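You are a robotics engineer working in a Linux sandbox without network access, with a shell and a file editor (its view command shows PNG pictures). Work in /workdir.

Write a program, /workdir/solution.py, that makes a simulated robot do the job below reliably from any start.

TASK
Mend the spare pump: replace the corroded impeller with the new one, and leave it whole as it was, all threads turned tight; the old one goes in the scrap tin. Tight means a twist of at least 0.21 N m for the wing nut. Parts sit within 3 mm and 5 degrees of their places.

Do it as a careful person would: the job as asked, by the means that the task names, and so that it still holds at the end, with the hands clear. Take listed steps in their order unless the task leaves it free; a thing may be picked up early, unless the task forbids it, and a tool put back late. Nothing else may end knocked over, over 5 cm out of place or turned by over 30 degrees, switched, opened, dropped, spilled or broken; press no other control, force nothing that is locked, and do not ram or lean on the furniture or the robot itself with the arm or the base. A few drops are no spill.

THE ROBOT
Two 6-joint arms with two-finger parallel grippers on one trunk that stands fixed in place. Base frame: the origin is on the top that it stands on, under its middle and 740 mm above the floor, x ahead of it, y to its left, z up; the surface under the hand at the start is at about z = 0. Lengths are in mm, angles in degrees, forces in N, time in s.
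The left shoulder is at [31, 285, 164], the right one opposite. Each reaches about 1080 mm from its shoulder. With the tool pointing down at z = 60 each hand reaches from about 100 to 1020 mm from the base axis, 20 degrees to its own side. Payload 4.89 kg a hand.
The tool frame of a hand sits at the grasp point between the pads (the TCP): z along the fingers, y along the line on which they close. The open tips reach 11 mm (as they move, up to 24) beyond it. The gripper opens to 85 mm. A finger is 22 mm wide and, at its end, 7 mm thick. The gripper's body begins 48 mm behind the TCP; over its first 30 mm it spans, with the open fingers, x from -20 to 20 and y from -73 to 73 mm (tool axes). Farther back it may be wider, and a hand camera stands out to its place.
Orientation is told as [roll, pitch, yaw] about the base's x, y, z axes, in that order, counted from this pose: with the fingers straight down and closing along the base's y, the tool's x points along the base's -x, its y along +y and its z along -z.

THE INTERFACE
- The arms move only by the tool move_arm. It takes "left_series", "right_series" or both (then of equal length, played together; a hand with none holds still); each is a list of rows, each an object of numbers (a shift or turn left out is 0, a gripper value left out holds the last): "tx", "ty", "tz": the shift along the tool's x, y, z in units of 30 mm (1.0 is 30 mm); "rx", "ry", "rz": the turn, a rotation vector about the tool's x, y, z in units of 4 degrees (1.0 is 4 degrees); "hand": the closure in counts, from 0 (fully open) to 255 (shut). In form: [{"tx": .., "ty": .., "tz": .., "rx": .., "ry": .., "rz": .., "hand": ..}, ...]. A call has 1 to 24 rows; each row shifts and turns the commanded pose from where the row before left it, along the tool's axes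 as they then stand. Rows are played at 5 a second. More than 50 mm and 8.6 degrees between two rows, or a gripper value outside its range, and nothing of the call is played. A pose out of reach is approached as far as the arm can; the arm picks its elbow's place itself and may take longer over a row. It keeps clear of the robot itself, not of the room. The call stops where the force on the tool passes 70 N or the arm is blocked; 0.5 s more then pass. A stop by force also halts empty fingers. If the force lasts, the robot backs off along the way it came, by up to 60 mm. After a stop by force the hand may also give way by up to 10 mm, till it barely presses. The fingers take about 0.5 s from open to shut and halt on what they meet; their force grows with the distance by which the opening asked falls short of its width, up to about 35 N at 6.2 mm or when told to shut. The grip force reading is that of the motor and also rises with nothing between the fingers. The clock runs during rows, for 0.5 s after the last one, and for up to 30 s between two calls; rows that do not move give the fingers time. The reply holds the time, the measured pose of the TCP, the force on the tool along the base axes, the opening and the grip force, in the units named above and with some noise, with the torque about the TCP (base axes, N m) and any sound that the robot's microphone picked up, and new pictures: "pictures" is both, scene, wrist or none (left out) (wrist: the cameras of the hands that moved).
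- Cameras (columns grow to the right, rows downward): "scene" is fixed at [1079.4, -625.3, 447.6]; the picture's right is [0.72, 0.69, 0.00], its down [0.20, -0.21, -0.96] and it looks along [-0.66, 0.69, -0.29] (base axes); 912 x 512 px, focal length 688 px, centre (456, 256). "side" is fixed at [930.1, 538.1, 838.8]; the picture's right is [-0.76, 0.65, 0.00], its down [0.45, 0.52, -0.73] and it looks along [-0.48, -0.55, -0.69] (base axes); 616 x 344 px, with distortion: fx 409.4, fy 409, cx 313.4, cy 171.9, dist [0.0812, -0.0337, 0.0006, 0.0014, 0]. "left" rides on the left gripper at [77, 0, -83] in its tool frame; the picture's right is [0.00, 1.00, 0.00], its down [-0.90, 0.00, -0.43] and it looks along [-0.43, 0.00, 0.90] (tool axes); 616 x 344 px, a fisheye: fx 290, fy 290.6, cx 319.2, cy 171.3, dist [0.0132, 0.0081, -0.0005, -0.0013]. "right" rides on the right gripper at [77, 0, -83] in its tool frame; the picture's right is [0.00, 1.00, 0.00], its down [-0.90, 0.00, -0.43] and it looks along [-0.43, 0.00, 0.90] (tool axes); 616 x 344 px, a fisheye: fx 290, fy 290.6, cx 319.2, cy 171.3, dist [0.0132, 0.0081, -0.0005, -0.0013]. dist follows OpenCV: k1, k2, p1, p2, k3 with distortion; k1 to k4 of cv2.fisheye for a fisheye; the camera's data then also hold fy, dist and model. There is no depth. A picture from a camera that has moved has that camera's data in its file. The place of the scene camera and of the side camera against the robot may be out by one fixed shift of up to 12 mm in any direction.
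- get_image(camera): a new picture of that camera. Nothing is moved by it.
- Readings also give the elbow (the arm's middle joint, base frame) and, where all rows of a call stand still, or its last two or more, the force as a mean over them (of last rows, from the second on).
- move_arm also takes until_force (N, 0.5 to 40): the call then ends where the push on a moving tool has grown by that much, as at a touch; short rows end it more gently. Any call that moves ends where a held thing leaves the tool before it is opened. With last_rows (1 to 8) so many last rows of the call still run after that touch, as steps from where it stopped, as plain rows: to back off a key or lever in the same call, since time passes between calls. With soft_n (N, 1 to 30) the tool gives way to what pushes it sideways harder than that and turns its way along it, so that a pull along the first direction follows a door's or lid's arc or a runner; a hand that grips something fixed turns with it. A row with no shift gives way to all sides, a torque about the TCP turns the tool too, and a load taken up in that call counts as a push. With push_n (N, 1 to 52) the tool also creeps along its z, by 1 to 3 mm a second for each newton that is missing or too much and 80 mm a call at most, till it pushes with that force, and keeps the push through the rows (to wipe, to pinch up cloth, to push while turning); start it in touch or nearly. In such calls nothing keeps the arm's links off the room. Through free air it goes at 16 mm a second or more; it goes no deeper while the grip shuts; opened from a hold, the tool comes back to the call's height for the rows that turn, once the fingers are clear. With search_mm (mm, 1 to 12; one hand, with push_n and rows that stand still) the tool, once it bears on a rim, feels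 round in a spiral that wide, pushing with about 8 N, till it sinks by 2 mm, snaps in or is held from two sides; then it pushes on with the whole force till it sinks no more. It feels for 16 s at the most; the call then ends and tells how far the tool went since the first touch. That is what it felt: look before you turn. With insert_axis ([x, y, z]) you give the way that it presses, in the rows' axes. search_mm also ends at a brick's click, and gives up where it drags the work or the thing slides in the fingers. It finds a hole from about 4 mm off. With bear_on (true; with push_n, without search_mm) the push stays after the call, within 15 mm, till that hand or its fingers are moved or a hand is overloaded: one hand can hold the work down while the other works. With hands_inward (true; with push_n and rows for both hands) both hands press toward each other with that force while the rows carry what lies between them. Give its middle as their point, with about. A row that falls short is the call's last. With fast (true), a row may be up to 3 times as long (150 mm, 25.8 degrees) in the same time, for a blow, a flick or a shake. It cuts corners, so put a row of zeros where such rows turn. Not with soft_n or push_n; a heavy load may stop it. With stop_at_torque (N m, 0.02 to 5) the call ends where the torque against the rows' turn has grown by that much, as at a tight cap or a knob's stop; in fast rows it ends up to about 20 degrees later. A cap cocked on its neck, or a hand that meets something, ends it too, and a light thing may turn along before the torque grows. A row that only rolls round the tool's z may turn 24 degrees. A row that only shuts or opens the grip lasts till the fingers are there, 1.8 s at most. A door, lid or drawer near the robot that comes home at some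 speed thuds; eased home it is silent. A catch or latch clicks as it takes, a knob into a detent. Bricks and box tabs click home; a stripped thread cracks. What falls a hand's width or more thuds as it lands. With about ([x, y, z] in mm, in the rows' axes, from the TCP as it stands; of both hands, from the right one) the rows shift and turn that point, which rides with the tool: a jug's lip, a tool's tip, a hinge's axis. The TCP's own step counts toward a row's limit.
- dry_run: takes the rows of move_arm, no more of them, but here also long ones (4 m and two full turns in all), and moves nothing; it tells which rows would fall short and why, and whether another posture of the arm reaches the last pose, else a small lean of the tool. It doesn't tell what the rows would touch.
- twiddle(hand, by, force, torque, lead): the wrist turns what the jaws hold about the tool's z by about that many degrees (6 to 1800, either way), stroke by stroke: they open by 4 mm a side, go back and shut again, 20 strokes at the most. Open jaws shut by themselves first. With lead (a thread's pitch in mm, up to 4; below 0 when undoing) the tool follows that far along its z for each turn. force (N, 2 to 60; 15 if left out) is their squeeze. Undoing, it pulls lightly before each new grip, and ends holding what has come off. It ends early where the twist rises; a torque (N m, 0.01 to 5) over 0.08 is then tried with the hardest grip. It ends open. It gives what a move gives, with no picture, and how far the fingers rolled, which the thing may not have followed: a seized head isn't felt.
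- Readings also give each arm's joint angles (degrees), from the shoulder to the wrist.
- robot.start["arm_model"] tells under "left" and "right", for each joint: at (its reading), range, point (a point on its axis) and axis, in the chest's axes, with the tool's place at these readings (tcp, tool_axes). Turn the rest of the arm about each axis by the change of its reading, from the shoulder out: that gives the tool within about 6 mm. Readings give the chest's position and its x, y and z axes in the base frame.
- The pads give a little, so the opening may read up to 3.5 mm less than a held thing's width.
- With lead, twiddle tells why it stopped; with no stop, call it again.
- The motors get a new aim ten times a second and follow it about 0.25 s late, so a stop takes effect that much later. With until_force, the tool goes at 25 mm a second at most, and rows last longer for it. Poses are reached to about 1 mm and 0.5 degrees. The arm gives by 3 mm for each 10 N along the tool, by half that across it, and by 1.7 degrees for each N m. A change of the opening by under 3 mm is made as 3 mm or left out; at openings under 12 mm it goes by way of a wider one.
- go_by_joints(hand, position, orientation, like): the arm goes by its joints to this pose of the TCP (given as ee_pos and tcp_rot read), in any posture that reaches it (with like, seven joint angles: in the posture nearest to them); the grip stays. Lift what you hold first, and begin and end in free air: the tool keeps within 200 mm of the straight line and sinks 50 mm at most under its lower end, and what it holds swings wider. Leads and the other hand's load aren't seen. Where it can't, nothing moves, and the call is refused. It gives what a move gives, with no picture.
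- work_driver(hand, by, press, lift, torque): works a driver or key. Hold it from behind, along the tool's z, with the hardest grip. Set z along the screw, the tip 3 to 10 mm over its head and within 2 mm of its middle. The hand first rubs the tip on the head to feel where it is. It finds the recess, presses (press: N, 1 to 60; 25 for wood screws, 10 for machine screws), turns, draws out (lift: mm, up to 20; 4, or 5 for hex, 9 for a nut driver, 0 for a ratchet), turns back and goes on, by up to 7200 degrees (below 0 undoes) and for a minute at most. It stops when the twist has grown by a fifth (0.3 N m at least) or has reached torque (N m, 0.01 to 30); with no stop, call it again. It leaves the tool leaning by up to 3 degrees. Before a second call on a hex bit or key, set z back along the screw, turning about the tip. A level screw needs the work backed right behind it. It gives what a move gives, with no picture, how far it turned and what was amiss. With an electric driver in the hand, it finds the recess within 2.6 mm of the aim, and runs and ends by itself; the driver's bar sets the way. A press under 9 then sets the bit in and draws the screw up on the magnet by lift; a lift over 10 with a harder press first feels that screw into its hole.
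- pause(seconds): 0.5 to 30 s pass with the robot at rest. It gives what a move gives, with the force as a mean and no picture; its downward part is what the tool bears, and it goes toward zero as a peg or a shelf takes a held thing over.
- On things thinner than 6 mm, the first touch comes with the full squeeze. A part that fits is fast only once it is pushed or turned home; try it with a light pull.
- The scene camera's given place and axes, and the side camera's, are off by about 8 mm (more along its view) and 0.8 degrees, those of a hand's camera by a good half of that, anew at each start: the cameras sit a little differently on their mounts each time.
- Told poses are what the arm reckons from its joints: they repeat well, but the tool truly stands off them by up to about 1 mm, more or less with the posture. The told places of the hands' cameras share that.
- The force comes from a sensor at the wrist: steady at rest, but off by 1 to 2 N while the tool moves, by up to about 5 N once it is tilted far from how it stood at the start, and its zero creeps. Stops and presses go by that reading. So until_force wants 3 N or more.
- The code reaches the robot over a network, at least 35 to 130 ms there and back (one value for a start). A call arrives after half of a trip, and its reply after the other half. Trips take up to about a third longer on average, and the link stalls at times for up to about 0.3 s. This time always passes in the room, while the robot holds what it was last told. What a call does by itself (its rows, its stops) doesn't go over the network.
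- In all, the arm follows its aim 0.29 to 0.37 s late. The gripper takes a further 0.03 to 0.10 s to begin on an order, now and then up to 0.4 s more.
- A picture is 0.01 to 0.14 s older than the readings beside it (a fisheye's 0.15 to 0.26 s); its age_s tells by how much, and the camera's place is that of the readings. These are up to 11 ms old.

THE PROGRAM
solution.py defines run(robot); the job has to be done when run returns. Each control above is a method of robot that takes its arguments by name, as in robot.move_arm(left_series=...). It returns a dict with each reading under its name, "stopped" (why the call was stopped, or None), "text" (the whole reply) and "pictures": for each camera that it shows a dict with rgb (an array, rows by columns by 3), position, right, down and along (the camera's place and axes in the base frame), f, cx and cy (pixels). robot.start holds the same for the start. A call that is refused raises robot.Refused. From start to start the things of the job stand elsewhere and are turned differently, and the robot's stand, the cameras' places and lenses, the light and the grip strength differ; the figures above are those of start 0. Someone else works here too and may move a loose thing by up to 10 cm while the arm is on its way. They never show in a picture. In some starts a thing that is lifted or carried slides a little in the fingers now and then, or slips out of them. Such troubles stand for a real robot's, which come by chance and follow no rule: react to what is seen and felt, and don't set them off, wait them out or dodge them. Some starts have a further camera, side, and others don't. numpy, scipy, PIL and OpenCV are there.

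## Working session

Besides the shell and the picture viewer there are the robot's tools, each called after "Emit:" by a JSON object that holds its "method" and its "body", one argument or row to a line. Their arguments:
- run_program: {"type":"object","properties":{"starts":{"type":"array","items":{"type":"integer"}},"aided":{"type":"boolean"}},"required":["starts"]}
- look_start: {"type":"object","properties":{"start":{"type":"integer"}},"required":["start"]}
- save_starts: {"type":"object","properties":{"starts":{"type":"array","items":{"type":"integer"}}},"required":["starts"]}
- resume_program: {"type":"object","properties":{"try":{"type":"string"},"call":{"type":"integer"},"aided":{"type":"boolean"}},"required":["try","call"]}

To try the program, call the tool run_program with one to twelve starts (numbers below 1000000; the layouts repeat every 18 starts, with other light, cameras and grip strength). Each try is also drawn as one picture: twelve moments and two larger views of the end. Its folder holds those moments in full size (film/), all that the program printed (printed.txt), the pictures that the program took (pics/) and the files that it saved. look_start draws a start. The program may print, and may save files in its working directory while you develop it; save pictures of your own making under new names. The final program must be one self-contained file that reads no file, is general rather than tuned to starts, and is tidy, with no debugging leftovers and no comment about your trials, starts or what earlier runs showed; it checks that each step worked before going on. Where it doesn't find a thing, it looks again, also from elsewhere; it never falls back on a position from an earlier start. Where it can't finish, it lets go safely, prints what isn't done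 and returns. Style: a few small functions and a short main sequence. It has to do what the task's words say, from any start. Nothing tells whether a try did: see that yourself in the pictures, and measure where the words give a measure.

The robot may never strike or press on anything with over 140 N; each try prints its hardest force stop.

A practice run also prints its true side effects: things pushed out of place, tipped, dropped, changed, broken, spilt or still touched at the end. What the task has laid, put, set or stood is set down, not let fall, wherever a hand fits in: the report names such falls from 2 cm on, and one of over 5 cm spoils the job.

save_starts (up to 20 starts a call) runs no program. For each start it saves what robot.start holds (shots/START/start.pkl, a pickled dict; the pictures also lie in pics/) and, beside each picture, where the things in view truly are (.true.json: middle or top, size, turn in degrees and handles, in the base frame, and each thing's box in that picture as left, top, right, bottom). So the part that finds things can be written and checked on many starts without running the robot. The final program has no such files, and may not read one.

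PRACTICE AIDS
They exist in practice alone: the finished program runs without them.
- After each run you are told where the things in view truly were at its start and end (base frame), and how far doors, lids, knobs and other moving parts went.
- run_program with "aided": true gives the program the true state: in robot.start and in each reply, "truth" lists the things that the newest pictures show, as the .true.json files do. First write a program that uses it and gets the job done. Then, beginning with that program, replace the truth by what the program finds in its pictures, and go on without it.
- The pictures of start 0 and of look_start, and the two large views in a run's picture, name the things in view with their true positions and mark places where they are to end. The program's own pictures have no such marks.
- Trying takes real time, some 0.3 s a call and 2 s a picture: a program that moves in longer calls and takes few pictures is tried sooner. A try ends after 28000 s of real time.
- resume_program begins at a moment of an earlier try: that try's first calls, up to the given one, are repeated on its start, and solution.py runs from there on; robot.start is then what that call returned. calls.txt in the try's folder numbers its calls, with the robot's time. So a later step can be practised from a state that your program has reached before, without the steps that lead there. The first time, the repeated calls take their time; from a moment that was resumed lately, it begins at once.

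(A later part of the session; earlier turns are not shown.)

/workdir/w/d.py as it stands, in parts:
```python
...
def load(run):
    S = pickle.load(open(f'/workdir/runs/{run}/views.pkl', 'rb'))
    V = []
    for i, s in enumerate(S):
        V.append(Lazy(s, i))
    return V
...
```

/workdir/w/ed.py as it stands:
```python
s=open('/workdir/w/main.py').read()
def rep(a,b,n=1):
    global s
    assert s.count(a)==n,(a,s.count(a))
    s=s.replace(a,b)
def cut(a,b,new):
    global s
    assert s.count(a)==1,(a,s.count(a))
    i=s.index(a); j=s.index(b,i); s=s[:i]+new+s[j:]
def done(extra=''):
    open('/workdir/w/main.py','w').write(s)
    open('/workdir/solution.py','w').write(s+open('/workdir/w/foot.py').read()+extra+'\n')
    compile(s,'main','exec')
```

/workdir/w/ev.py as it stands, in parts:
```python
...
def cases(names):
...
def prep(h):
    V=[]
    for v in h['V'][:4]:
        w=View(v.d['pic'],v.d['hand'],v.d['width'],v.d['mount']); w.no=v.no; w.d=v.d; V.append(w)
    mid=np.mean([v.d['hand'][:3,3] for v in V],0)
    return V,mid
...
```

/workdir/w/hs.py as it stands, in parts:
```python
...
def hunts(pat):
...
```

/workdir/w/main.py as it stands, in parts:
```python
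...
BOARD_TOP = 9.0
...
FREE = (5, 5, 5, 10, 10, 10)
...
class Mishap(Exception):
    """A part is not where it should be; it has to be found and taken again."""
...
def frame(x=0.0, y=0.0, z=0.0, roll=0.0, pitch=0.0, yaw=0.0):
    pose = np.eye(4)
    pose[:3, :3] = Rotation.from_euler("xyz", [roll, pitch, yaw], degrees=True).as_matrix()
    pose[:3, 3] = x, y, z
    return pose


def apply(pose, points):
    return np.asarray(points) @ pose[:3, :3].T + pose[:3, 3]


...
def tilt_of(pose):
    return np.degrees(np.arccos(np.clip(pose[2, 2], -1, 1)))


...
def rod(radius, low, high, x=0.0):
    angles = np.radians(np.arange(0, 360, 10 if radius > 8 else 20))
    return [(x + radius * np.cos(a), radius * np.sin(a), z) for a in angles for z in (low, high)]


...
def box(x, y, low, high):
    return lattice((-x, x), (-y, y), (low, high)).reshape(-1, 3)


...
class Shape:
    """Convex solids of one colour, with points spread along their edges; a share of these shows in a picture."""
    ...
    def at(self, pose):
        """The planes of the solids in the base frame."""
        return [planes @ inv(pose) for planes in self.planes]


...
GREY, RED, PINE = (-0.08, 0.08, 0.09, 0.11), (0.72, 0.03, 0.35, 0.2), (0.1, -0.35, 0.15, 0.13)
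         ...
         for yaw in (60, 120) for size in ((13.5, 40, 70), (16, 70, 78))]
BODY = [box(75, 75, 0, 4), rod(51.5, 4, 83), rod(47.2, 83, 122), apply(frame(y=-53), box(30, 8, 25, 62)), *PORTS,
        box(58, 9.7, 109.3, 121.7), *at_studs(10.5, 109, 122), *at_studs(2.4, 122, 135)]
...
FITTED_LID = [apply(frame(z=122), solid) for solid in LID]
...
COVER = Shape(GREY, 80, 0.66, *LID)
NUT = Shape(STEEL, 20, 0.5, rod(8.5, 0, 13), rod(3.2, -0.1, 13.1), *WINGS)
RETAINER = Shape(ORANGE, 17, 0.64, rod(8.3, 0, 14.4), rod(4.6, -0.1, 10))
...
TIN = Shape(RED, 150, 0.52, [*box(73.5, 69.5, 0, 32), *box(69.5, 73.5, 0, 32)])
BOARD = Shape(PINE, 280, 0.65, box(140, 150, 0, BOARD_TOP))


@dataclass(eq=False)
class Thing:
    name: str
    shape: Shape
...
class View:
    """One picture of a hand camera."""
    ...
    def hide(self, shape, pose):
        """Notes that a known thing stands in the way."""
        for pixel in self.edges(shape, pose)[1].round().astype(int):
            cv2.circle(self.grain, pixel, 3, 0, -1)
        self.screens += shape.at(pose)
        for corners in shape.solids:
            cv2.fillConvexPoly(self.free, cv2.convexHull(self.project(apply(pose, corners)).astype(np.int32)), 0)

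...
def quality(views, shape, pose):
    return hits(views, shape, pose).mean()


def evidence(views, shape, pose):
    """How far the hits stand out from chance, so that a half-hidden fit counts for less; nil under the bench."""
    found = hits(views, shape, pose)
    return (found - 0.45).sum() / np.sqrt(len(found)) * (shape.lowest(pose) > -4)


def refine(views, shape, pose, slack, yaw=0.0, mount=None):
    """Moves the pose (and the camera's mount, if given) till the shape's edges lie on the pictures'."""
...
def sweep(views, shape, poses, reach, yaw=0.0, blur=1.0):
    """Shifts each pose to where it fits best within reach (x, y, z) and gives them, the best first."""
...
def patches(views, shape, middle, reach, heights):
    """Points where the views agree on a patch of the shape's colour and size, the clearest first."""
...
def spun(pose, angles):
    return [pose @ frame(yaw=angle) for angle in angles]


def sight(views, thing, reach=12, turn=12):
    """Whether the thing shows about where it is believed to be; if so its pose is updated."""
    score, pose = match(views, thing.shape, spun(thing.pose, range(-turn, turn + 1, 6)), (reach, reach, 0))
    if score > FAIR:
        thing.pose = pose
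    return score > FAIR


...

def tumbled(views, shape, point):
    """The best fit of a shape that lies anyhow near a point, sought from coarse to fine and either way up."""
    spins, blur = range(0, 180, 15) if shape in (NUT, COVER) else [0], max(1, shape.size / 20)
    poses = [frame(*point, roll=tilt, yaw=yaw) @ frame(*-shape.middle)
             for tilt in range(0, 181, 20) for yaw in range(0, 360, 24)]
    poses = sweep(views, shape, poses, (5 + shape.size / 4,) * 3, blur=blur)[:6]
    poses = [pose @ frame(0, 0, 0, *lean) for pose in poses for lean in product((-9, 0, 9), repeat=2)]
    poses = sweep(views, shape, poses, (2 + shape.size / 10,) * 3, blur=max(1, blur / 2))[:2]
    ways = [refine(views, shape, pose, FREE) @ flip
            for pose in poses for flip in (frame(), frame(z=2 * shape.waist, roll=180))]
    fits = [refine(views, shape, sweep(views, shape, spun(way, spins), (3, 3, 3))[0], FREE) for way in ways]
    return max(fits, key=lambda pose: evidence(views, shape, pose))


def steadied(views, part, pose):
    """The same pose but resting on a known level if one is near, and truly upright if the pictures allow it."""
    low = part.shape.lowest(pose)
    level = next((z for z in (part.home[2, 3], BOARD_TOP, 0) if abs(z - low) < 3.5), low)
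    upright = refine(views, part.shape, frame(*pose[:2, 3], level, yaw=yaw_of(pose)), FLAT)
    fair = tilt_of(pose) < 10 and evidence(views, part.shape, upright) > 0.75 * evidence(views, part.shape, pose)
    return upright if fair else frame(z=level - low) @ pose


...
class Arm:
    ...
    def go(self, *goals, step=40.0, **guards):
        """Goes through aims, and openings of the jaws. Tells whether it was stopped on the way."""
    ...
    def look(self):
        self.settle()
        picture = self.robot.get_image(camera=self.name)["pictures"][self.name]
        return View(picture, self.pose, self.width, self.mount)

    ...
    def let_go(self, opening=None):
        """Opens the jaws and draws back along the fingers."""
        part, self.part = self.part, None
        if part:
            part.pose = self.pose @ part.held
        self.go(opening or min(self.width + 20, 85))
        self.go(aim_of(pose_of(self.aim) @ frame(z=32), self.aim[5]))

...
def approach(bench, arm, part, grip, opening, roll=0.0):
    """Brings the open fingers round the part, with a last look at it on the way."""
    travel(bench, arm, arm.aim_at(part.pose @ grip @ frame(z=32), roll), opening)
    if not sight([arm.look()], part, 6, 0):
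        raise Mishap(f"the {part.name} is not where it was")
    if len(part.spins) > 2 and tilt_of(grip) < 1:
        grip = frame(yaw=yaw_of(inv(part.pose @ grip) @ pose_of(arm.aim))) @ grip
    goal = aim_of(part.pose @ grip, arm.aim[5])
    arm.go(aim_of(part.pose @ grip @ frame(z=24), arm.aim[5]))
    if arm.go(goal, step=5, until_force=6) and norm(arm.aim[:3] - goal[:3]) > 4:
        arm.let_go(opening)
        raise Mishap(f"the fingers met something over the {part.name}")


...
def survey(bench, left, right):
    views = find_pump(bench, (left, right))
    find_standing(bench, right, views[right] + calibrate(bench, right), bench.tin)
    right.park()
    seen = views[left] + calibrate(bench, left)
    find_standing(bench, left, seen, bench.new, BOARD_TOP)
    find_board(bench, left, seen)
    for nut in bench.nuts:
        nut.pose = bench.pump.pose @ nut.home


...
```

View /workdir/w/s.png

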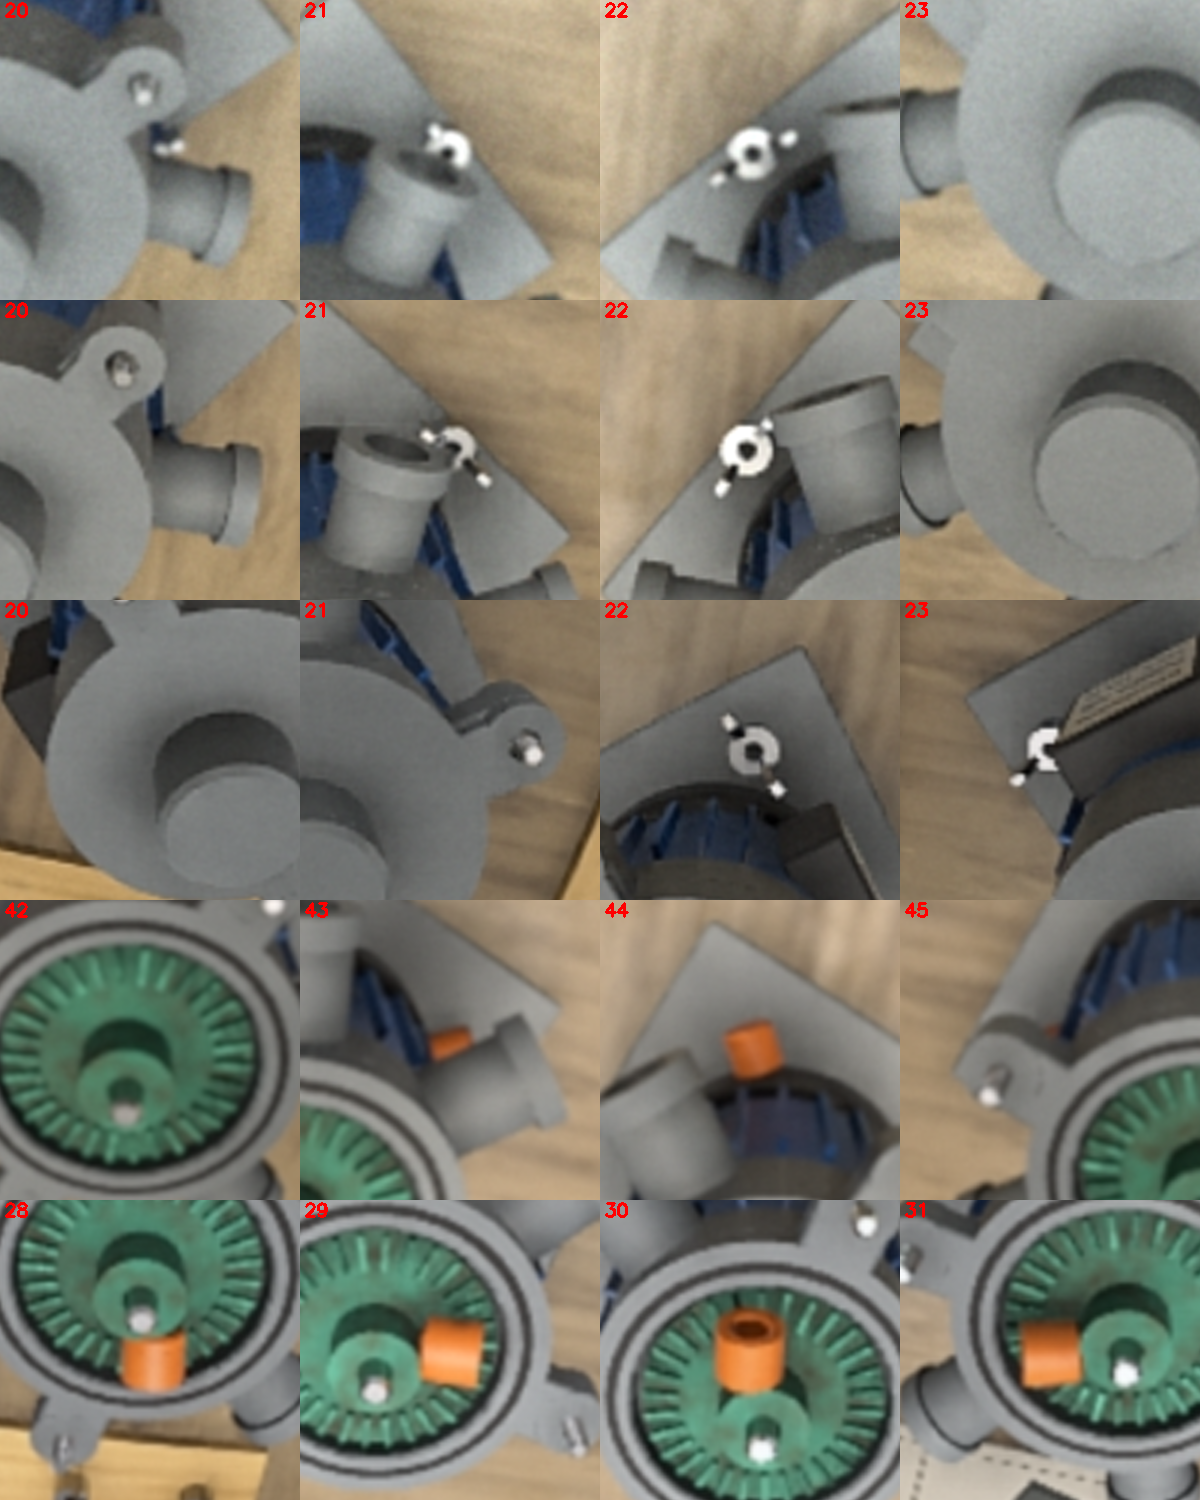

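```bash
cd /workdir/w && cat > t1.py <<'E'
from ev import *
V=load('024_start9')
print([ (t['name'],t.get('size')) for t in V[22].d['truth']])
h=next(h for h in hunts('024_start9'))
pump=h['bench'].pump.pose
for run in ('024_start9','024_start4','024_start0'):
    h=next(h for h in hunts(run)); pump=h['bench'].pump.pose; V=[View(v.d['pic'],v.d['hand'],v.d['width'],v.d['mount']) for v in h['V'][:12]]
    body=Shape(GREY,100,.6,*BODY[1:],*FITTED_LID)
    for v in V: v.screens+=body.at(pump)
    for half in (73,74,75,76):
        print(run,half,' '.join(f'{z}:{quality(V,Shape(GREY,100,.6,box(half,half,0,z)),pump):.2f}' for z in (3,4,5,6,7,8,9)))
E
python3 t1.py
```

```text
[('pump motor', [150.0, 151.0, 142.0]), ('new impeller', [66.0, 66.0, 20.0]), ('pump cover', [141.0, 94.0, 32.0]), ('wing nut', [33.0, 17.0, 22.0]), ('wing nut', [33.0, 17.0, 22.0]), ('spare scrap', [144.0, 144.0]), ('spare pump leaflet', [420.0, 193.0, 265.0]), ('pump board', [280.0, 300.0, 9.0]), ('scrap tin', [150.0, 150.0, 32.0])]
024_start9 73 3:1.12 4:1.14 5:1.18 6:1.21 7:1.25 8:1.28 9:1.31
024_start9 74 3:1.10 4:1.15 5:1.20 6:1.25 7:1.30 8:1.33 9:1.33
024_start9 75 3:1.26 4:1.28 5:1.29 6:1.30 7:1.29 8:1.28 9:1.24
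024_start9 76 3:1.21 4:1.22 5:1.22 6:1.19 7:1.14 8:1.09 9:1.03
024_start4 73 3:1.07 4:1.08 5:1.10 6:1.12 7:1.16 8:1.19 9:1.22
024_start4 74 3:1.16 4:1.20 5:1.26 6:1.29 7:1.31 8:1.32 9:1.31
024_start4 75 3:1.15 4:1.18 5:1.21 6:1.22 7:1.21 8:1.18 9:1.15
024_start4 76 3:1.14 4:1.14 5:1.13 6:1.09 7:1.05 8:1.00 9:0.95
024_start0 73 3:0.90 4:0.92 5:0.94 6:0.96 7:0.99 8:1.02 9:1.02
024_start0 74 3:1.13 4:1.18 5:1.22 6:1.25 7:1.26 8:1.25 9:1.22
024_start0 75 3:1.12 4:1.16 5:1.18 6:1.19 7:1.17 8:1.15 9:1.11
024_start0 76 3:1.12 4:1.11 5:1.09 6:1.05 7:1.01 8:0.97 9:0.94
```

```bash
cd /workdir/w && cat > t2.py <<'E'
from ev import *
C=list(cases(['retainer']))
def one(i):
    h=C[i]; V,mid=prep(h); t=h['truth']; sh=h['thing'].shape; b=h['bench']
    for v in V: v.hide(b.pump.shape,b.pump.pose)
    c=np.array(t['centre']); out=[]
    best=max((refine(V,sh,frame(*c,roll=t['tilt'],yaw=y)@frame(*-sh.middle),(2,2,2,5,5,10)) for y in range(0,360,15)),key=lambda p:evidence(V,sh,p))
    got=tumbled(V,sh,c+(2,-1,1))
    return f"{i} {h['run']} {h['first']} true {f(c,0)} t{t['tilt']} | near-true t{tilt_of(best):.0f} e {evidence(V,sh,best):.1f} q {quality(V,sh,best):.2f} | got t{tilt_of(got):.0f} e {evidence(V,sh,got):.1f} q {quality(V,sh,got):.2f}"
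cv2.setNumThreads(1)
with Pool(2) as p:
    for l in p.imap(one,range(len(C))): print(l,flush=True)
E
time python3 t2.py
```

```text
0 020_start0 33 true 354 283 17 t0 | near-true t5 e 7.2 q 1.01 | got t4 e 7.1 q 1.00
1 020_start3 28 true 483 -62 141 t0 | near-true t1 e 11.5 q 1.19 | got t2 e 10.7 q 1.15
2 020_start3 33 true 465 106 8 t0 | near-true t2 e 9.8 q 1.22 | got t2 e 9.6 q 1.21
3 020_start5 28 true 414 24 141 t0 | near-true t1 e 11.1 q 1.16 | got t1 e 11.2 q 1.17
4 020_start5 59 true 348 288 17 t0 | near-true t4 e 7.9 q 1.06 | got t4 e 7.6 q 1.05
5 020_start6 33 true 558 -17 141 t0 | near-true t2 e 9.4 q 1.09 | got t3 e 9.1 q 1.08
6 020_start7 28 true 474 234 23 t0 | near-true t2 e 9.6 q 1.17 | got t1 e 9.4 q 1.16
7 020_start7 44 true 447 379 17 t0 | near-true t2 e 9.6 q 1.19 | got t2 e 9.6 q 1.19
8 020_start7 49 true 462 195 23 t0 | near-true t4 e 9.4 q 1.16 | got t4 e 9.2 q 1.14
9 020_start8 33 true 503 -26 141 t0 | near-true t3 e 9.3 q 1.05 | got t3 e 9.1 q 1.03
10 020_start8 38 true 439 247 17 t0 | near-true t2 e 6.8 q 0.96 | got t3 e 6.6 q 0.95
11 020_start9 28 true 454 102 8 t180 | near-true t178 e 10.4 q 1.16 | got t177 e 10.3 q 1.16
12 021_start0 29 true 467 34 130 t0 | near-true t1 e 9.5 q 1.07 | got t1 e 9.5 q 1.07
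13 021_start10 29 true 502 -53 127 t94 | near-true t95 e 8.5 q 1.02 | got t86 e 8.4 q 1.00
14 021_start14 29 true 605 140 8 t180 | near-true t178 e 10.0 q 1.13 | got t177 e 9.9 q 1.12
15 021_start16 29 true 475 -13 130 t0 | near-true t2 e 11.5 q 1.20 | got t1 e 11.4 q 1.20
16 021_start17 29 true 407 45 127 t95 | near-true t88 e 7.8 q 0.97 | got t88 e 7.8 q 0.98
17 021_start4 29 true 495 -13 127 t90 | near-true t94 e 8.2 q 0.99 | got t95 e 7.3 q 0.94
18 023_start122 42 true 469 179 17 t0 | near-true t1 e 9.4 q 1.17 | got t1 e 9.2 q 1.15
19 024_start3 28 true 478 -24 130 t0 | near-true t2 e 11.0 q 1.20 | got t3 e 10.8 q 1.19
20 024_start5 28 true 408 42 126 t100 | near-true t99 e 8.7 q 1.04 | got t100 e 8.8 q 1.05
21 024_start6 43 true 544 27 130 t0 | near-true t2 e 11.1 q 1.16 | got t1 e 10.9 q 1.15
22 024_start7 28 true 489 82 8 t90 | near-true t91 e 8.1 q 1.12 | got t13 e 5.4 q 0.92
23 024_start8 42 true 482 31 16 t87 | near-true t92 e 3.9 q 0.89 | got t5 e 1.9 q 0.69
real	2m38.307s
user	4m59.755s
sys	0m1.482s
```

```bash
cd /workdir/w && python3 - <<'E'
from ed import *
rep("box(75, 75, 0, 4), rod(51.5, 4, 83)","box(74.3, 74.3, 0, 8), rod(51.5, 8, 83)")
rep('''        """Notes that a known thing stands in the way."""''','''        """Notes that a known thing stands in the way; its foot plate may have things lying on it."""''')
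rep("for corners in shape.solids:\n            cv2.fill","for corners in shape.solids[1:]:\n            cv2.fill")
cut("def tumbled(","def steadied(",'''def tumbled(views, shape, point):
    """The best fit of a shape that lies anyhow near a point, sought from coarse to fine and either way up."""
    spins, blur, ways = range(0, 180, 15) if shape in (NUT, COVER) else [0], max(1, shape.size / 20), []
    for tilts in ((0, 20, 40), (60, 80, 100, 120), (140, 160, 180)):
        poses = [frame(*point, roll=tilt, yaw=yaw) @ frame(*-shape.middle)
                 for tilt in tilts for yaw in range(0, 360, 24)]
        poses = sweep(views, shape, poses, (5 + shape.size / 4,) * 3, blur=blur)[:3]
        poses = [pose @ frame(0, 0, 0, *lean) for pose in poses for lean in product((-9, 0, 9), repeat=2)]
        pose = refine(views, shape, sweep(views, shape, poses, (2 + shape.size / 10,) * 3, blur=(1 + blur) / 2)[0], FREE)
        ways += [pose, pose @ frame(z=2 * shape.waist, roll=180)]
    fits = [refine(views, shape, sweep(views, shape, spun(way, spins), (3, 3, 3))[0], FREE) for way in ways]
    return max(fits, key=lambda pose: evidence(views, shape, pose))


''')
rep('''    if not sight([arm.look()], part, 6, 0):
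        raise Mishap(f"the {part.name} is not where it was")''','''    if not sight([arm.look()], part, 6, 0) and not part.rough and part.misses < 2:
        raise Mishap(f"the {part.name} is not where it was")''')
rep("self.go(opening or min(self.width + 20, 85))","self.go(opening or min(self.width + 20, 76))")
rep('''    for nut in bench.nuts:
        nut.pose = bench.pump.pose @ nut.home
''','''    for part in (*bench.nuts, bench.old):
        part.pose = bench.pump.pose @ part.home
''')
done('')
E
cat > ev2.py <<'E'
from ev import *
import main as M
C=list(cases(sys.argv[1].split(',')))
def one(i):
    h=C[i]; V,mid=prep(h); t=h['truth']; part=h['thing']; b=h['bench']; shape=part.shape; pump=b.pump; t0=time.time()
    reach=150 if mid[2]<260 else 280; c=np.array(t['centre'])
    high = patches(V, shape, pump.pose[:3, 3], 70, (122, 130, 138, 146))
    for view in V: view.hide(pump.shape, pump.pose @ frame(z=-12 * (part in (b.old, b.new))))
    low = patches(V, shape, mid, reach, (8, 16, 24, 32))
    twins = [apply(o.pose, shape.middle) for o in b.parts if o.shape is shape and o is not part]
    out=[]
    for point in (*low[:1], *high[:2], *low[1:5 if shape is NUT else 3]):
        pose=tumbled(V,shape,point); e=evidence(V,shape,pose); d=norm(apply(pose,shape.middle)-c)
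        if any(norm(apply(pose,shape.middle)-tw)<14 for tw in twins): out.append('twin'); continue
        good=d<3.5 and abs(tilt_of(pose)-t['tilt'])<10
        out.append(f"{'OK' if good else 'near' if d<10 else 'x'}{e:.1f}"+(f"(t{tilt_of(pose):.0f})" if not good and d<10 else ''))
        if e>5.5: break
    rk=[k for k,p in enumerate(low[:30]) if norm(p-c)<shape.size*.7][:1], [k for k,p in enumerate(high[:30]) if norm(p-c)<shape.size*.7][:1]
    return f"{i} {h['run']}:{h['first']} {h['name'][-8:]} {f(c,0)} t{t['tilt']} off {abs(c-mid)[:2].max():.0f} rank {rk} | {' '.join(out)} {time.time()-t0:.0f}s"
cv2.setNumThreads(1)
with Pool(2) as p:
    for l in p.imap(one,[int(a) for a in sys.argv[2:]] or range(len(C))): print(l,flush=True)
E
(python3 ev2.py nut > e_nut.txt; python3 ev2.py retainer,cover,impeller > e_rest.txt) 2>&1 | tail -5; cat e_nut.txt e_rest.txt
```

```text
Still running in the background as job /tmp/bash_jobs.1000/951512fa1025 (pid 7916).
```

```bash
cd /workdir/w; cat e_nut.txt e_rest.txt | cut -c1-170
```

```text
0 020_start0:20 wing nut 400 269 20 t0 off 79 rank ([0], []) | OK10.9 14s
1 020_start6:16 wing nut 426 199 20 t0 off 59 rank ([0], []) | OK13.5 14s
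2 021_start0:14 wing nut 527 130 8 t90 off 75 rank ([1], []) | x0.2 twin x-0.0 OK7.8 56s
3 021_start0:19 wing nut 551 89 8 t90 off 36 rank ([1], []) | x0.1 x2.3 x-2.4 OK7.8 49s
4 021_start10:14 wing nut 497 43 8 t90 off 38 rank ([4], []) | x1.0 twin x1.4 x0.7 x1.3 x-0.0 near0.4(t167) 62s
5 021_start10:19 wing nut 502 52 8 t90 off 35 rank ([7], []) | x-0.9 x-1.9 x-1.7 x1.6 x0.3 x0.2 x-0.0 81s
6 021_start12:14 wing nut 531 -46 139 t1 off 0 rank ([], [1]) | x-0.0 twin OK15.4 44s
7 021_start12:19 wing nut 498 9 13 t52 off 56 rank ([1], []) | x-0.0 twin x-1.9 x0.1 x-0.0 x-0.0 x-0.0 93s
8 021_start13:14 wing nut 545 -39 139 t0 off 0 rank ([], [0]) | x-1.0 OK11.8 25s
9 021_start13:19 wing nut 518 -42 139 t0 off 1 rank ([], [0]) | x0.9 OK11.9 35s
10 021_start14:14 wing nut 513 24 139 t0 off 2 rank ([], [0]) | x2.2 OK14.7 33s
11 021_start14:19 wing nut 537 37 139 t0 off 1 rank ([], [0]) | x0.0 OK15.5 30s
12 021_start16:14 wing nut 592 -4 8 t123 off 97 rank ([2], []) | x1.4 twin x-1.9 x0.6 OK8.7 83s
13 021_start16:19 wing nut 482 -14 139 t0 off 0 rank ([], [0]) | twin OK13.7 32s
14 021_start17:14 wing nut 356 141 8 t90 off 80 rank ([0], []) | OK10.8 13s
15 021_start17:19 wing nut 323 26 8 t90 off 58 rank ([0], []) | near4.6(t72) x1.7 x-2.4 twin x-0.0 x2.4 x0.0 93s
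16 021_start4:14 wing nut 414 -107 8 t90 off 129 rank ([0], []) | OK9.9 6s
17 021_start4:19 wing nut 528 64 8 t90 off 30 rank ([4], []) | x1.8 x-0.7 x-1.6 x-1.8 twin x-0.0 OK9.1 72s
18 024_start0:20 wing nut 439 49 19 t0 off 69 rank ([0], []) | x4.8 x-1.1 x-0.2 x-0.0 x2.4 x0.9 x1.4 60s
19 024_start4:20 wing nut 457 9 19 t0 off 70 rank ([0], []) | near6.7(t10) 6s
20 024_start6:16 wing nut 584 106 8 t123 off 66 rank ([4], []) | x0.7 twin x-0.9 x1.9 x0.6 x0.0 OK10.7 76s
21 024_start6:21 wing nut 465 272 20 t0 off 2 rank ([0], []) | OK14.5 9s
22 024_start9:20 wing nut 469 45 19 t0 off 72 rank ([0], []) | OK6.9 5s
0 019_start114:24 cover 537 43 121 t60 off 84 rank ([], [0]) | x-0.0 OK17.9 22s
1 019_start114:28 cover 537 43 121 t60 off 84 rank ([], [0]) | x-0.0 OK9.6 16s
2 019_start114:32 cover 537 43 121 t60 off 61 rank ([], [0]) | x-0.0 near-2.1(t50) x-6.2 x-0.0 x-0.0 50s
3 020_start0:33 retainer 354 283 17 t0 off 39 rank ([0], []) | OK6.8 5s
4 020_start3:28 retainer 483 -62 141 t0 off 0 rank ([], [0]) | x-0.0 OK10.8 17s
5 020_start3:33 retainer 465 106 8 t0 off 63 rank ([0], []) | OK9.6 5s
6 020_start3:46 impeller 447 285 19 t0 off 47 rank ([0], []) | OK17.7 4s
7 020_start4:24 cover 484 119 25 t11 off 71 rank ([0], []) | OK22.9 8s
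8 020_start4:49 cover 429 332 25 t0 off 3 rank ([0], []) | OK23.4 7s
9 020_start5:28 retainer 414 24 141 t0 off 1 rank ([], [0]) | x-1.6 OK11.0 16s
10 020_start5:37 impeller 448 -109 10 t180 off 37 rank ([0], []) | OK20.1 4s
11 020_start5:49 impeller 472 -220 14 t180 off 16 rank ([0], []) | OK20.8 5s
12 020_start5:59 retainer 348 288 17 t0 off 47 rank ([0], []) | OK7.6 7s
13 020_start5:68 cover 624 87 16 t180 off 180 rank ([2], []) | x0.0 x-4.0 x-2.1 x0.0 OK15.9 46s
14 020_start6:33 retainer 558 -17 141 t0 off 81 rank ([], [0]) | x-0.0 OK9.2 27s
15 020_start6:42 impeller 558 -17 122 t0 off 2 rank ([], [0]) | x-0.0 OK15.6 14s
16 020_start7:28 retainer 474 234 23 t0 off 5 rank ([0], []) | OK9.4 5s
17 020_start7:44 retainer 447 379 17 t0 off 81 rank ([0], []) | OK9.5 5s
18 020_start7:49 retainer 462 195 23 t0 off 65 rank ([0], []) | OK9.0 7s
19 020_start7:58 cover 494 195 25 t0 off 0 rank ([0], []) | OK23.8 8s
20 020_start7:63 cover 490 125 25 t1 off 74 rank ([0], []) | OK22.5 8s
21 020_start8:24 cover 516 249 25 t0 off 36 rank ([0], []) | OK22.5 9s
22 020_start8:33 retainer 503 -26 141 t0 off 38 rank ([], [0]) | x-2.3 OK9.2 15s
23 020_start8:38 retainer 439 247 17 t0 off 10 rank ([0], []) | OK6.7 4s
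24 020_start8:47 impeller 503 -27 122 t0 off 70 rank ([], [0]) | x-0.0 OK16.2 11s
25 020_start8:52 impeller 502 -26 122 t0 off 1 rank ([], [0]) | x-0.0 OK16.4 10s
26 020_start9:28 retainer 454 102 8 t180 off 58 rank ([0], []) | OK10.4 5s
27 020_start9:42 impeller 467 -21 122 t0 off 2 rank ([], [0]) | x-0.0 OK16.1 11s
28 021_start0:24 cover 352 147 16 t0 off 91 rank ([0], []) | OK21.2 8s
29 021_start0:29 retainer 467 34 130 t0 off 1 rank ([], [0]) | x-0.0 OK9.3 9s
30 021_start0:34 impeller 464 37 132 t0 off 13 rank ([], [0]) | x-0.0 OK19.2 9s
31 021_start0:40 impeller 475 28 152 t0 off 2 rank ([], [0]) | x-0.0 OK16.8 13s
32 021_start10:24 cover 606 140 25 t180 off 101 rank ([0], []) | OK19.5 9s
33 021_start10:29 retainer 502 -53 127 t94 off 53 rank ([], [0]) | x-2.3 OK7.9 15s
34 021_start10:34 impeller 546 -6 132 t0 off 0 rank ([], [0]) | x-0.0 OK21.5 9s
35 021_start10:40 impeller 590 68 10 t180 off 56 rank ([0], []) | OK9.7 4s
36 021_start12:28 impeller 564 68 19 t180 off 132 rank ([0], []) | OK15.2 4s
37 021_start13:28 impeller 640 273 19 t0 off 307 rank ([], []) | x-0.0 x-4.4 x-4.1 x-0.0 x-0.0 30s
38 021_start14:24 cover 501 174 25 t180 off 126 rank ([0], []) | OK16.5 8s
39 021_start14:29 retainer 605 140 8 t180 off 107 rank ([0], []) | OK9.9 4s
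40 021_start16:24 cover 579 41 16 t180 off 78 rank ([0], []) | OK10.2 9s
41 021_start16:29 retainer 475 -13 130 t0 off 1 rank ([], [0]) | x-2.4 OK11.4 22s
42 021_start16:34 impeller 478 46 10 t180 off 20 rank ([0], []) | OK17.7 6s
43 021_start16:40 impeller 522 74 23 t170 off 64 rank ([0], []) | OK15.2 5s
44 021_start17:24 cover 304 26 16 t180 off 87 rank ([0], []) | OK17.5 10s
45 021_start17:29 retainer 407 45 127 t95 off 11 rank ([], [0]) | x-0.0 OK7.5 20s
46 021_start17:34 impeller 396 63 132 t0 off 1 rank ([], [0]) | x-0.0 OK15.9 13s
47 021_start17:40 impeller 278 152 19 t0 off 82 rank ([0], []) | OK16.1 5s
48 021_start4:24 cover 370 130 23 t7 off 110 rank ([0], []) | OK22.0 11s
49 021_start4:29 retainer 495 -13 127 t90 off 6 rank ([], [0]) | x-1.1 OK7.5 21s
50 021_start4:34 impeller 504 8 132 t0 off 13 rank ([], [0]) | x-0.0 OK21.9 15s
51 021_start4:39 impeller 608 181 19 t0 off 100 rank ([0], []) | OK17.5 7s
52 021_start4:44 impeller 355 51 14 t6 off 137 rank ([0], []) | OK12.7 6s
53 023_start120:32 impeller 515 -154 132 t0 off 13 rank ([], [0]) | x-0.0 OK21.7 12s
54 023_start122:42 retainer 469 179 17 t0 off 0 rank ([0], []) | OK9.3 6s
55 023_start123:35 impeller 570 335 19 t0 off 58 rank ([0], []) | OK17.2 7s
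56 023_start123:50 cover 422 300 25 t0 off 0 rank ([0], []) | OK21.7 9s
57 024_start3:28 retainer 478 -24 130 t0 off 38 rank ([], [0]) | x-0.0 OK10.9 22s
58 024_start3:37 impeller 503 -166 10 t180 off 104 rank ([0], []) | OK15.6 8s
59 024_start3:44 impeller 555 -289 14 t180 off 1 rank ([0], []) | OK20.7 6s
60 024_start3:50 impeller 479 -23 132 t0 off 70 rank ([], [0]) | x-0.0 OK18.6 13s
61 024_start5:28 retainer 408 42 126 t100 off 19 rank ([], [0]) | x-1.7 OK8.3 17s
62 024_start6:34 cover 543 29 154 t14 off 45 rank ([], [0]) | x-0.0 OK22.7 19s
63 024_start6:43 retainer 544 27 130 t0 off 43 rank ([], [0]) | x-0.0 OK10.9 13s
64 024_start6:52 impeller 562 -132 15 t147 off 115 rank ([0], []) | OK15.4 4s
65 024_start6:99 impeller 479 -221 14 t180 off 10 rank ([0], []) | OK20.8 5s
66 024_start6:105 impeller 631 130 10 t180 off 75 rank ([0], []) | OK15.3 5s
67 024_start6:115 impeller 548 297 19 t0 off 13 rank ([0], []) | OK16.7 4s
68 024_start7:28 retainer 489 82 8 t90 off 100 rank ([0], []) | near5.7(t14) 3s
69 024_start8:24 cover 651 197 25 t180 off 222 rank ([], []) | x-0.0 x-4.9 x-6.4 x-0.0 x0.0 44s
70 024_start8:33 cover 506 344 25 t0 off 29 rank ([0], []) | OK22.6 8s
71 024_start8:42 retainer 482 31 16 t87 off 56 rank ([0], []) | OK3.0 x-4.1 x-3.1 x-0.0 x-2.2 42s
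```

```bash
cd /workdir/w; cat > t3.py <<'E'
from ev import *
cv2.setNumThreads(1)
def ax(p): return f"t{tilt_of(p):.0f} az{np.degrees(np.arctan2(p[1,2],p[0,2])):.0f}"
def one(a):
    name,i=a
    h=list(cases(name.split(',')))[i]; V,mid=prep(h); t=h['truth']; part=h['thing']; b=h['bench']; shape=part.shape; pump=b.pump; c=np.array(t['centre'])
    for view in V: view.hide(pump.shape, pump.pose)
    low = patches(V, shape, mid, 150, (8, 16, 24, 32)); point=min(low[:10],key=lambda p:norm(p-c))
    o=[f"== {name} {i} true {f(c,0)} t{t['tilt']} point {f(point,0)}"]
    for lies in ([(0,0)],[(90,23),(90,-23)],[(122,0)]) if shape is NUT else ([(0,0)],[(90,0)]):
        t0=time.time()
        poses = [frame(*point, roll=tilt, yaw=yaw) @ frame(*-shape.middle, yaw=spin) for tilt, spin in lies for yaw in range(0, 360, 12)]
        for p in sweep(V, shape, poses, (5 + shape.size / 4,) * 3)[:4]:
            r=refine(V,shape,p,FREE)
            o.append(f"{lies[0]} {f(apply(p,shape.middle)-c,0)} {ax(p)} -> {f(apply(r,shape.middle)-c,0)} {ax(r)} e {evidence(V,shape,r):.1f} {time.time()-t0:.1f}s")
    return '\n'.join(o)
with Pool(2) as p:
    for l in p.imap(one,[('retainer,cover,impeller',68),('retainer,cover,impeller',71),('nut',15),('nut',18),('nut',19),('nut',4),('nut',5),('nut',7)]): print(l,flush=True)
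E
python3 t3.py
```

```text
== retainer,cover,impeller 68 true 489 82 8 t90 point 489 81 16
(0, 0) -0 -1 -0 t0 az0 -> 1 -1 0 t11 az-103 e 6.1 0.7s
(0, 0) -0 -1 -0 t0 az0 -> 1 -1 0 t11 az-103 e 5.8 0.8s
(0, 0) -0 -1 -0 t0 az0 -> 1 -1 0 t11 az-103 e 5.8 0.9s
(0, 0) -0 -1 -0 t0 az0 -> 1 -1 0 t11 az-102 e 5.8 1.1s
(90, 0) -0 -1 -0 t90 az-6 -> 0 -1 0 t90 az-8 e 7.7 0.7s
(90, 0) -0 -1 -0 t90 az174 -> 1 -1 1 t91 az172 e 7.4 0.9s
(90, 0) -0 -1 3 t90 az78 -> 1 -1 -0 t84 az84 e 4.5 1.0s
(90, 0) -0 -1 -0 t90 az-18 -> 0 -1 0 t90 az-8 e 8.0 1.1s
== retainer,cover,impeller 71 true 482 31 16 t87 point 483 32 8
(0, 0) -2 1 -11 t0 az0 -> -0 1 -10 t6 az14 e 1.2 0.5s
(0, 0) -2 1 -11 t0 az0 -> -0 1 -10 t6 az15 e 1.4 0.7s
(0, 0) -2 1 -11 t0 az0 -> -0 1 -10 t6 az15 e 1.4 0.9s
(0, 0) -2 1 -11 t0 az0 -> -0 1 -10 t6 az14 e 1.3 1.0s
(90, 0) -2 1 -8 t90 az-54 -> 0 0 -7 t84 az-59 e 1.6 0.5s
(90, 0) -2 1 -11 t90 az-66 -> -0 0 -9 t85 az-62 e 0.5 0.7s
(90, 0) 1 -2 -2 t90 az-162 -> 2 1 2 t87 az-149 e 2.1 0.8s
(90, 0) 1 -2 0 t90 az18 -> 1 1 3 t89 az30 e 2.2 0.9s
== nut 15 true 323 26 8 t90 point 325 24 8
(0, 0) 5 -4 0 t0 az0 -> 7 -4 4 t17 az-108 e 1.2 1.3s
(0, 0) 5 -4 0 t0 az0 -> 8 -4 4 t17 az-109 e 1.2 1.6s
(0, 0) 5 -4 0 t0 az0 -> 8 -4 2 t7 az-149 e 1.5 1.9s
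(0, 0) 7 -4 3 t0 az0 -> 8 -4 2 t9 az-134 e 1.0 2.2s
(90, 23) 2 1 0 t90 az150 -> 1 0 -2 t87 az152 e 6.8 2.3s
(90, 23) 2 1 0 t90 az162 -> 1 0 -2 t89 az155 e 6.4 2.5s
(90, 23) -1 -2 0 t90 az138 -> 1 0 -2 t88 az153 e 6.6 2.9s
(90, 23) 2 1 -6 t90 az162 -> 2 -1 -4 t98 az162 e 0.0 3.1s
(122, 0) 2 -10 0 t122 az-114 -> 2 -12 0 t121 az-121 e 0.5 1.3s
(122, 0) 5 7 3 t122 az78 -> 5 7 3 t116 az76 e 0.7 1.6s
(122, 0) -1 -10 -3 t122 az-126 -> 1 -12 -0 t122 az-122 e 0.4 1.9s
(122, 0) 2 -2 -6 t122 az162 -> 2 -1 -4 t98 az158 e 0.0 2.1s
== nut 18 true 439 49 19 t0 point 438 46 16
(0, 0) 1 0 8 t0 az0 -> 1 0 8 t7 az103 e 2.8 1.2s
(0, 0) 1 0 8 t0 az0 -> 1 0 8 t7 az104 e 2.4 1.4s
(0, 0) 1 -3 -11 t0 az0 -> 1 -3 -11 t16 az43 e 0.0 1.6s
(0, 0) 1 0 -3 t0 az0 -> 1 -1 -2 t8 az94 e 3.0 1.8s
(90, 23) 4 -11 3 t90 az114 -> 2 -11 3 t102 az109 e 0.0 2.0s
(90, 23) 10 -5 8 t90 az150 -> 8 -7 7 t101 az140 e 0.4 2.2s
(90, 23) 10 -3 8 t90 az162 -> 10 -2 11 t96 az163 e -0.3 2.4s
(90, 23) 1 -11 5 t90 az102 -> 4 -11 2 t101 az105 e -0.3 2.6s
(122, 0) 10 -5 -11 t122 az-18 -> 8 -6 -19 t136 az-21 e 0.0 1.1s
(122, 0) 10 -5 -0 t122 az-30 -> 8 -2 -8 t137 az-12 e 0.0 1.2s
(122, 0) 1 0 -14 t122 az90 -> 1 1 -6 t129 az88 e 2.1 1.4s
(122, 0) 10 -8 -0 t122 az-42 -> 10 -9 1 t118 az-51 e 0.0 1.5s
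== nut 19 true 457 9 19 t0 point 457 9 24
(0, 0) -3 0 -0 t0 az0 -> -1 -0 1 t12 az139 e 6.7 1.1s
(0, 0) -3 0 2 t0 az0 -> -2 -0 -0 t4 az88 e 6.7 1.3s
(0, 0) -3 0 2 t0 az0 -> -1 -0 -0 t3 az75 e 7.2 1.4s
(0, 0) -5 0 13 t0 az0 -> -6 1 18 t5 az-63 e 0.7 1.7s
(90, 23) 5 -8 -0 t90 az126 -> 7 -7 4 t99 az130 e 0.9 1.8s
(90, 23) 8 -5 -6 t90 az162 -> 9 -4 -5 t92 az159 e 2.5 2.0s
(90, 23) -8 0 16 t90 az-18 -> -9 -1 16 t76 az-17 e -0.9 2.3s
(90, 23) -5 -5 -3 t90 az42 -> -7 -8 4 t109 az58 e -0.5 2.5s
(122, 0) 0 3 16 t122 az-102 -> -1 3 16 t120 az-110 e 0.6 1.0s
(122, 0) 8 3 2 t122 az6 -> 9 2 6 t114 az-0 e 2.1 1.2s
(122, 0) 3 -5 13 t122 az-66 -> 4 -2 13 t141 az-45 e 3.1 1.4s
(122, 0) 11 -2 16 t122 az-30 -> 10 -2 16 t120 az-32 e 0.4 1.6s
== nut 4 true 497 43 8 t90 point 498 38 8
(0, 0) 4 1 -6 t0 az0 -> 5 0 -5 t8 az143 e 0.0 1.0s
(0, 0) 7 3 -9 t0 az0 -> 7 3 -9 t7 az68 e 0.0 1.4s
(0, 0) 7 3 -9 t0 az0 -> 7 3 -9 t7 az68 e 0.0 1.6s
(0, 0) 7 3 -9 t0 az0 -> 7 4 -11 t6 az40 e 0.0 1.9s
(90, 23) 1 1 -3 t90 az138 -> 0 0 -2 t89 az138 e 8.7 1.6s
(90, 23) 1 1 -3 t90 az150 -> 0 0 -2 t89 az138 e 9.3 1.8s
(90, 23) 1 1 -6 t90 az126 -> 0 0 -2 t89 az136 e 8.9 1.9s
(90, 23) 1 3 0 t90 az162 -> 1 3 -1 t90 az166 e 1.7 2.1s
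(122, 0) -4 -11 -6 t122 az-126 -> -5 -12 -8 t105 az-131 e 0.0 0.9s
(122, 0) -4 -11 -6 t122 az-138 -> -5 -12 -8 t104 az-132 e 0.0 1.2s
(122, 0) 10 3 -3 t122 az42 -> 9 3 -2 t126 az40 e 2.3 1.4s
(122, 0) 10 3 -3 t122 az54 -> 11 3 -1 t125 az53 e 2.6 1.7s
== nut 5 true 502 52 8 t90 point 505 44 8
(0, 0) 3 -2 -3 t0 az0 -> 4 -3 1 t4 az142 e 3.4 1.2s
(0, 0) 3 -2 3 t0 az0 -> 3 -2 1 t17 az146 e 3.3 1.6s
(0, 0) -6 -2 -6 t0 az0 -> -5 -1 -2 t5 az-86 e 0.0 1.8s
(0, 0) -6 1 -9 t0 az0 -> -5 -0 -5 t4 az-145 e 0.0 2.1s
(90, 23) 0 1 -3 t90 az150 -> -1 -0 -2 t88 az151 e 8.6 1.8s
(90, 23) -3 -2 -3 t90 az138 -> -2 -1 -2 t88 az141 e 5.7 2.1s
(90, 23) 0 1 -3 t90 az162 -> -1 -0 -2 t88 az152 e 8.7 2.3s
(90, 23) 0 1 0 t90 az150 -> -1 0 -2 t87 az151 e 7.7 2.7s
(122, 0) 0 -11 -3 t122 az-114 -> 1 -11 2 t109 az-118 e 0.6 1.0s
(122, 0) -3 -8 9 t122 az-138 -> -2 -8 13 t114 az-137 e 2.1 1.3s
(122, 0) -3 -8 6 t122 az-126 -> -6 -9 6 t109 az-139 e 1.4 1.6s
(122, 0) -3 -5 3 t122 az-150 -> -4 -4 4 t114 az-153 e 2.4 1.9s
== nut 7 true 498 9 13 t52 point 503 6 8
(0, 0) 5 -5 -13 t0 az0 -> 4 -5 -12 t9 az-34 e 0.0 1.8s
(0, 0) 5 -5 -13 t0 az0 -> 5 -6 -12 t8 az79 e 0.0 2.0s
(0, 0) -1 -3 -8 t0 az0 -> -1 -1 -9 t11 az99 e 0.0 2.3s
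(0, 0) -1 -3 -5 t0 az0 -> 0 -3 -5 t5 az127 e 1.7 2.6s
(90, 23) 2 -3 -11 t90 az102 -> 2 -0 -14 t80 az99 e 0.0 2.7s
(90, 23) -6 3 -13 t90 az30 -> -6 2 -14 t93 az31 e 0.0 2.9s
(90, 23) 5 -3 -11 t90 az90 -> 3 -1 -11 t80 az98 e 0.0 3.2s
(90, 23) 2 -3 -11 t90 az90 -> 1 -1 -12 t79 az92 e 0.0 3.4s
(122, 0) -1 -5 -16 t122 az174 -> -1 -7 -16 t109 az-176 e 0.0 1.5s
(122, 0) 5 0 -5 t122 az66 -> 6 0 -6 t124 az59 e 1.4 1.8s
(122, 0) 5 0 -13 t122 az90 -> 3 -1 -17 t125 az97 e 0.0 2.0s
(122, 0) -1 -5 -16 t122 az-174 -> -0 -5 -14 t122 az-162 e 0.0 2.2s
```

```bash
cd /workdir/w && python3 - <<'E'
from ed import *
cut("def tumbled(","def steadied(",'''def tumbled(views, shape, point):
    """The best fit of a shape that lies anyhow near a point, sought from coarse to fine and either way up."""
    spins, blur, ways = range(0, 180, 15) if shape in (NUT, COVER) else [0], max(1, shape.size / 20), []
    for lies in LIES.get(shape, ANYHOW):
        poses = [frame(*point, roll=tilt, yaw=yaw) @ frame(*-shape.middle, yaw=spin)
                 for tilt, spin, yaw in product(*lies, range(0, 360, 12 if shape in LIES else 24))]
        poses = sweep(views, shape, poses, (5 + shape.size / 4,) * 3, blur=blur)[:3]
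        if shape not in LIES:
            poses = [pose @ frame(0, 0, 0, *lean) for pose in poses for lean in product((-9, 0, 9), repeat=2)]
            poses = sweep(views, shape, poses, (2 + shape.size / 10,) * 3, blur=blur / 2)[:1]
        pose = best_fit(views, shape, poses)
        ways += [pose, pose @ frame(z=2 * shape.waist, roll=180)]
    return best_fit(views, shape, [sweep(views, shape, spun(way, spins), (3, 3, 3))[0] for way in ways])


''')
rep('''def tumbled(''','''def best_fit(views, shape, poses):
    return max((refine(views, shape, pose, FREE) for pose in poses), key=lambda pose: evidence(views, shape, pose))


def tumbled(''')
rep('''BOARD = Shape(PINE, 280, 0.65, box(140, 150, 0, BOARD_TOP))
''','''BOARD = Shape(PINE, 280, 0.65, box(140, 150, 0, BOARD_TOP))

# The tilts and spins at which a fallen part may lie, in groups that look alike.
ANYHOW = [(tilts, [0]) for tilts in ((0, 20, 40), (60, 80, 100, 120), (140, 160, 180))]
LIES = {NUT: [([0], [0]), ([90], [-23, 23]), ([60, 122], [0])], RETAINER: [([0], [0]), ([90], [0])]}
''')
rep("low[1:5 if shape is NUT else 3]","low[1:8 if shape is NUT else 3]")
done('')
E
sed -i 's/low\[1:5 if/low[1:8 if/' ev2.py
sed -i 's/V,mid=prep(h); t=h/V,mid=prep(h)\n    if os.environ.get("MORE") and len(h["V"])>=12: V+=[View(v.d["pic"],v.d["hand"],v.d["width"],v.d["mount"]) for v in h["V"][8:12]]\n    t=h/' ev2.py
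(python3 ev2.py nut 2 3 4 5 7 12 14 15 16 17 18 19 20 22;  python3 ev2.py retainer,cover,impeller 2 3 26 33 45 49 61 68 71) | cut -c1-170
```

```text
2 021_start0:14 wing nut 527 130 8 t90 off 75 rank ([1], []) | x-0.0 twin x1.3 OK7.7 60s
3 021_start0:19 wing nut 551 89 8 t90 off 36 rank ([1], []) | x0.7 x1.1 x-0.9 OK7.7 42s
4 021_start10:14 wing nut 497 43 8 t90 off 38 rank ([4], []) | x1.3 twin x1.0 x1.6 x1.1 x-0.0 OK8.7 55s
5 021_start10:19 wing nut 502 52 8 t90 off 35 rank ([7], []) | x-0.7 x-1.2 x-0.9 x9.7 52s
7 021_start12:19 wing nut 498 9 13 t52 off 56 rank ([1], []) | x0.2 twin x-2.5 x0.0 x-0.0 x-0.0 x-0.0 x-0.0 x-0.0 x-0.0 95s
12 021_start16:14 wing nut 592 -4 8 t123 off 97 rank ([2], []) | x0.5 twin x-1.0 x0.6 OK9.0 67s
14 021_start17:14 wing nut 356 141 8 t90 off 80 rank ([0], []) | OK10.7 10s
15 021_start17:19 wing nut 323 26 8 t90 off 58 rank ([0], []) | OK6.6 11s
16 021_start4:14 wing nut 414 -107 8 t90 off 129 rank ([0], []) | OK10.1 9s
17 021_start4:19 wing nut 528 64 8 t90 off 30 rank ([4], []) | x1.2 x-1.4 x-0.4 x-1.3 twin x-0.2 OK8.9 86s
18 024_start0:20 wing nut 439 49 19 t0 off 69 rank ([0], []) | near3.8(t11) x-1.9 x1.3 x-0.0 x1.8 x0.0 x0.1 x-1.1 x-0.0 x-0.0 90s
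19 024_start4:20 wing nut 457 9 19 t0 off 70 rank ([0], []) | OK6.7 8s
20 024_start6:16 wing nut 584 106 8 t123 off 66 rank ([4], []) | x2.4 twin x-0.5 x0.0 x0.0 x1.0 OK10.4 82s
22 024_start9:20 wing nut 469 45 19 t0 off 72 rank ([0], []) | OK7.2 8s
2 019_start114:32 cover 537 43 121 t60 off 61 rank ([], [0]) | x0.0 OK16.0 24s
3 020_start0:33 retainer 354 283 17 t0 off 39 rank ([0], []) | OK6.9 5s
26 020_start9:28 retainer 454 102 8 t180 off 58 rank ([0], []) | OK10.2 4s
33 021_start10:29 retainer 502 -53 127 t94 off 53 rank ([], [0]) | x-2.5 OK8.4 10s
45 021_start17:29 retainer 407 45 127 t95 off 11 rank ([], [0]) | x-0.0 OK7.7 10s
49 021_start4:29 retainer 495 -13 127 t90 off 6 rank ([], [0]) | x-0.0 OK7.8 10s
61 024_start5:28 retainer 408 42 126 t100 off 19 rank ([], [0]) | x-0.0 OK8.7 10s
68 024_start7:28 retainer 489 82 8 t90 off 100 rank ([0], []) | OK7.8 3s
71 024_start8:42 retainer 482 31 16 t87 off 56 rank ([0], []) | near3.5(t80) x-4.1 x-3.3 x-0.0 x-0.0 20s
```

```bash
cd /workdir/w && (MORE=1 python3 ev2.py nut 18 19 22;  MORE=1 python3 ev2.py retainer,cover,impeller 61 71) | cut -c1-170
```

```text
18 024_start0:20 wing nut 439 49 19 t0 off 69 rank ([0], []) | near5.4(t147) x-3.5 x-3.6 x0.0 x2.4 x1.2 x0.6 x-0.2 x-0.0 x-0.0 195s
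19 024_start4:20 wing nut 457 9 19 t0 off 70 rank ([0], []) | OK11.3 10s
22 024_start9:20 wing nut 469 45 19 t0 off 72 rank ([0], []) | OK11.7 9s
61 024_start5:28 retainer 408 42 126 t100 off 19 rank ([], [0]) | x-0.0 OK13.0 20s
71 024_start8:42 retainer 482 31 16 t87 off 56 rank ([0], []) | near5.2(t97) x-5.8 x-5.0 x-2.6 x-0.0 46s
```

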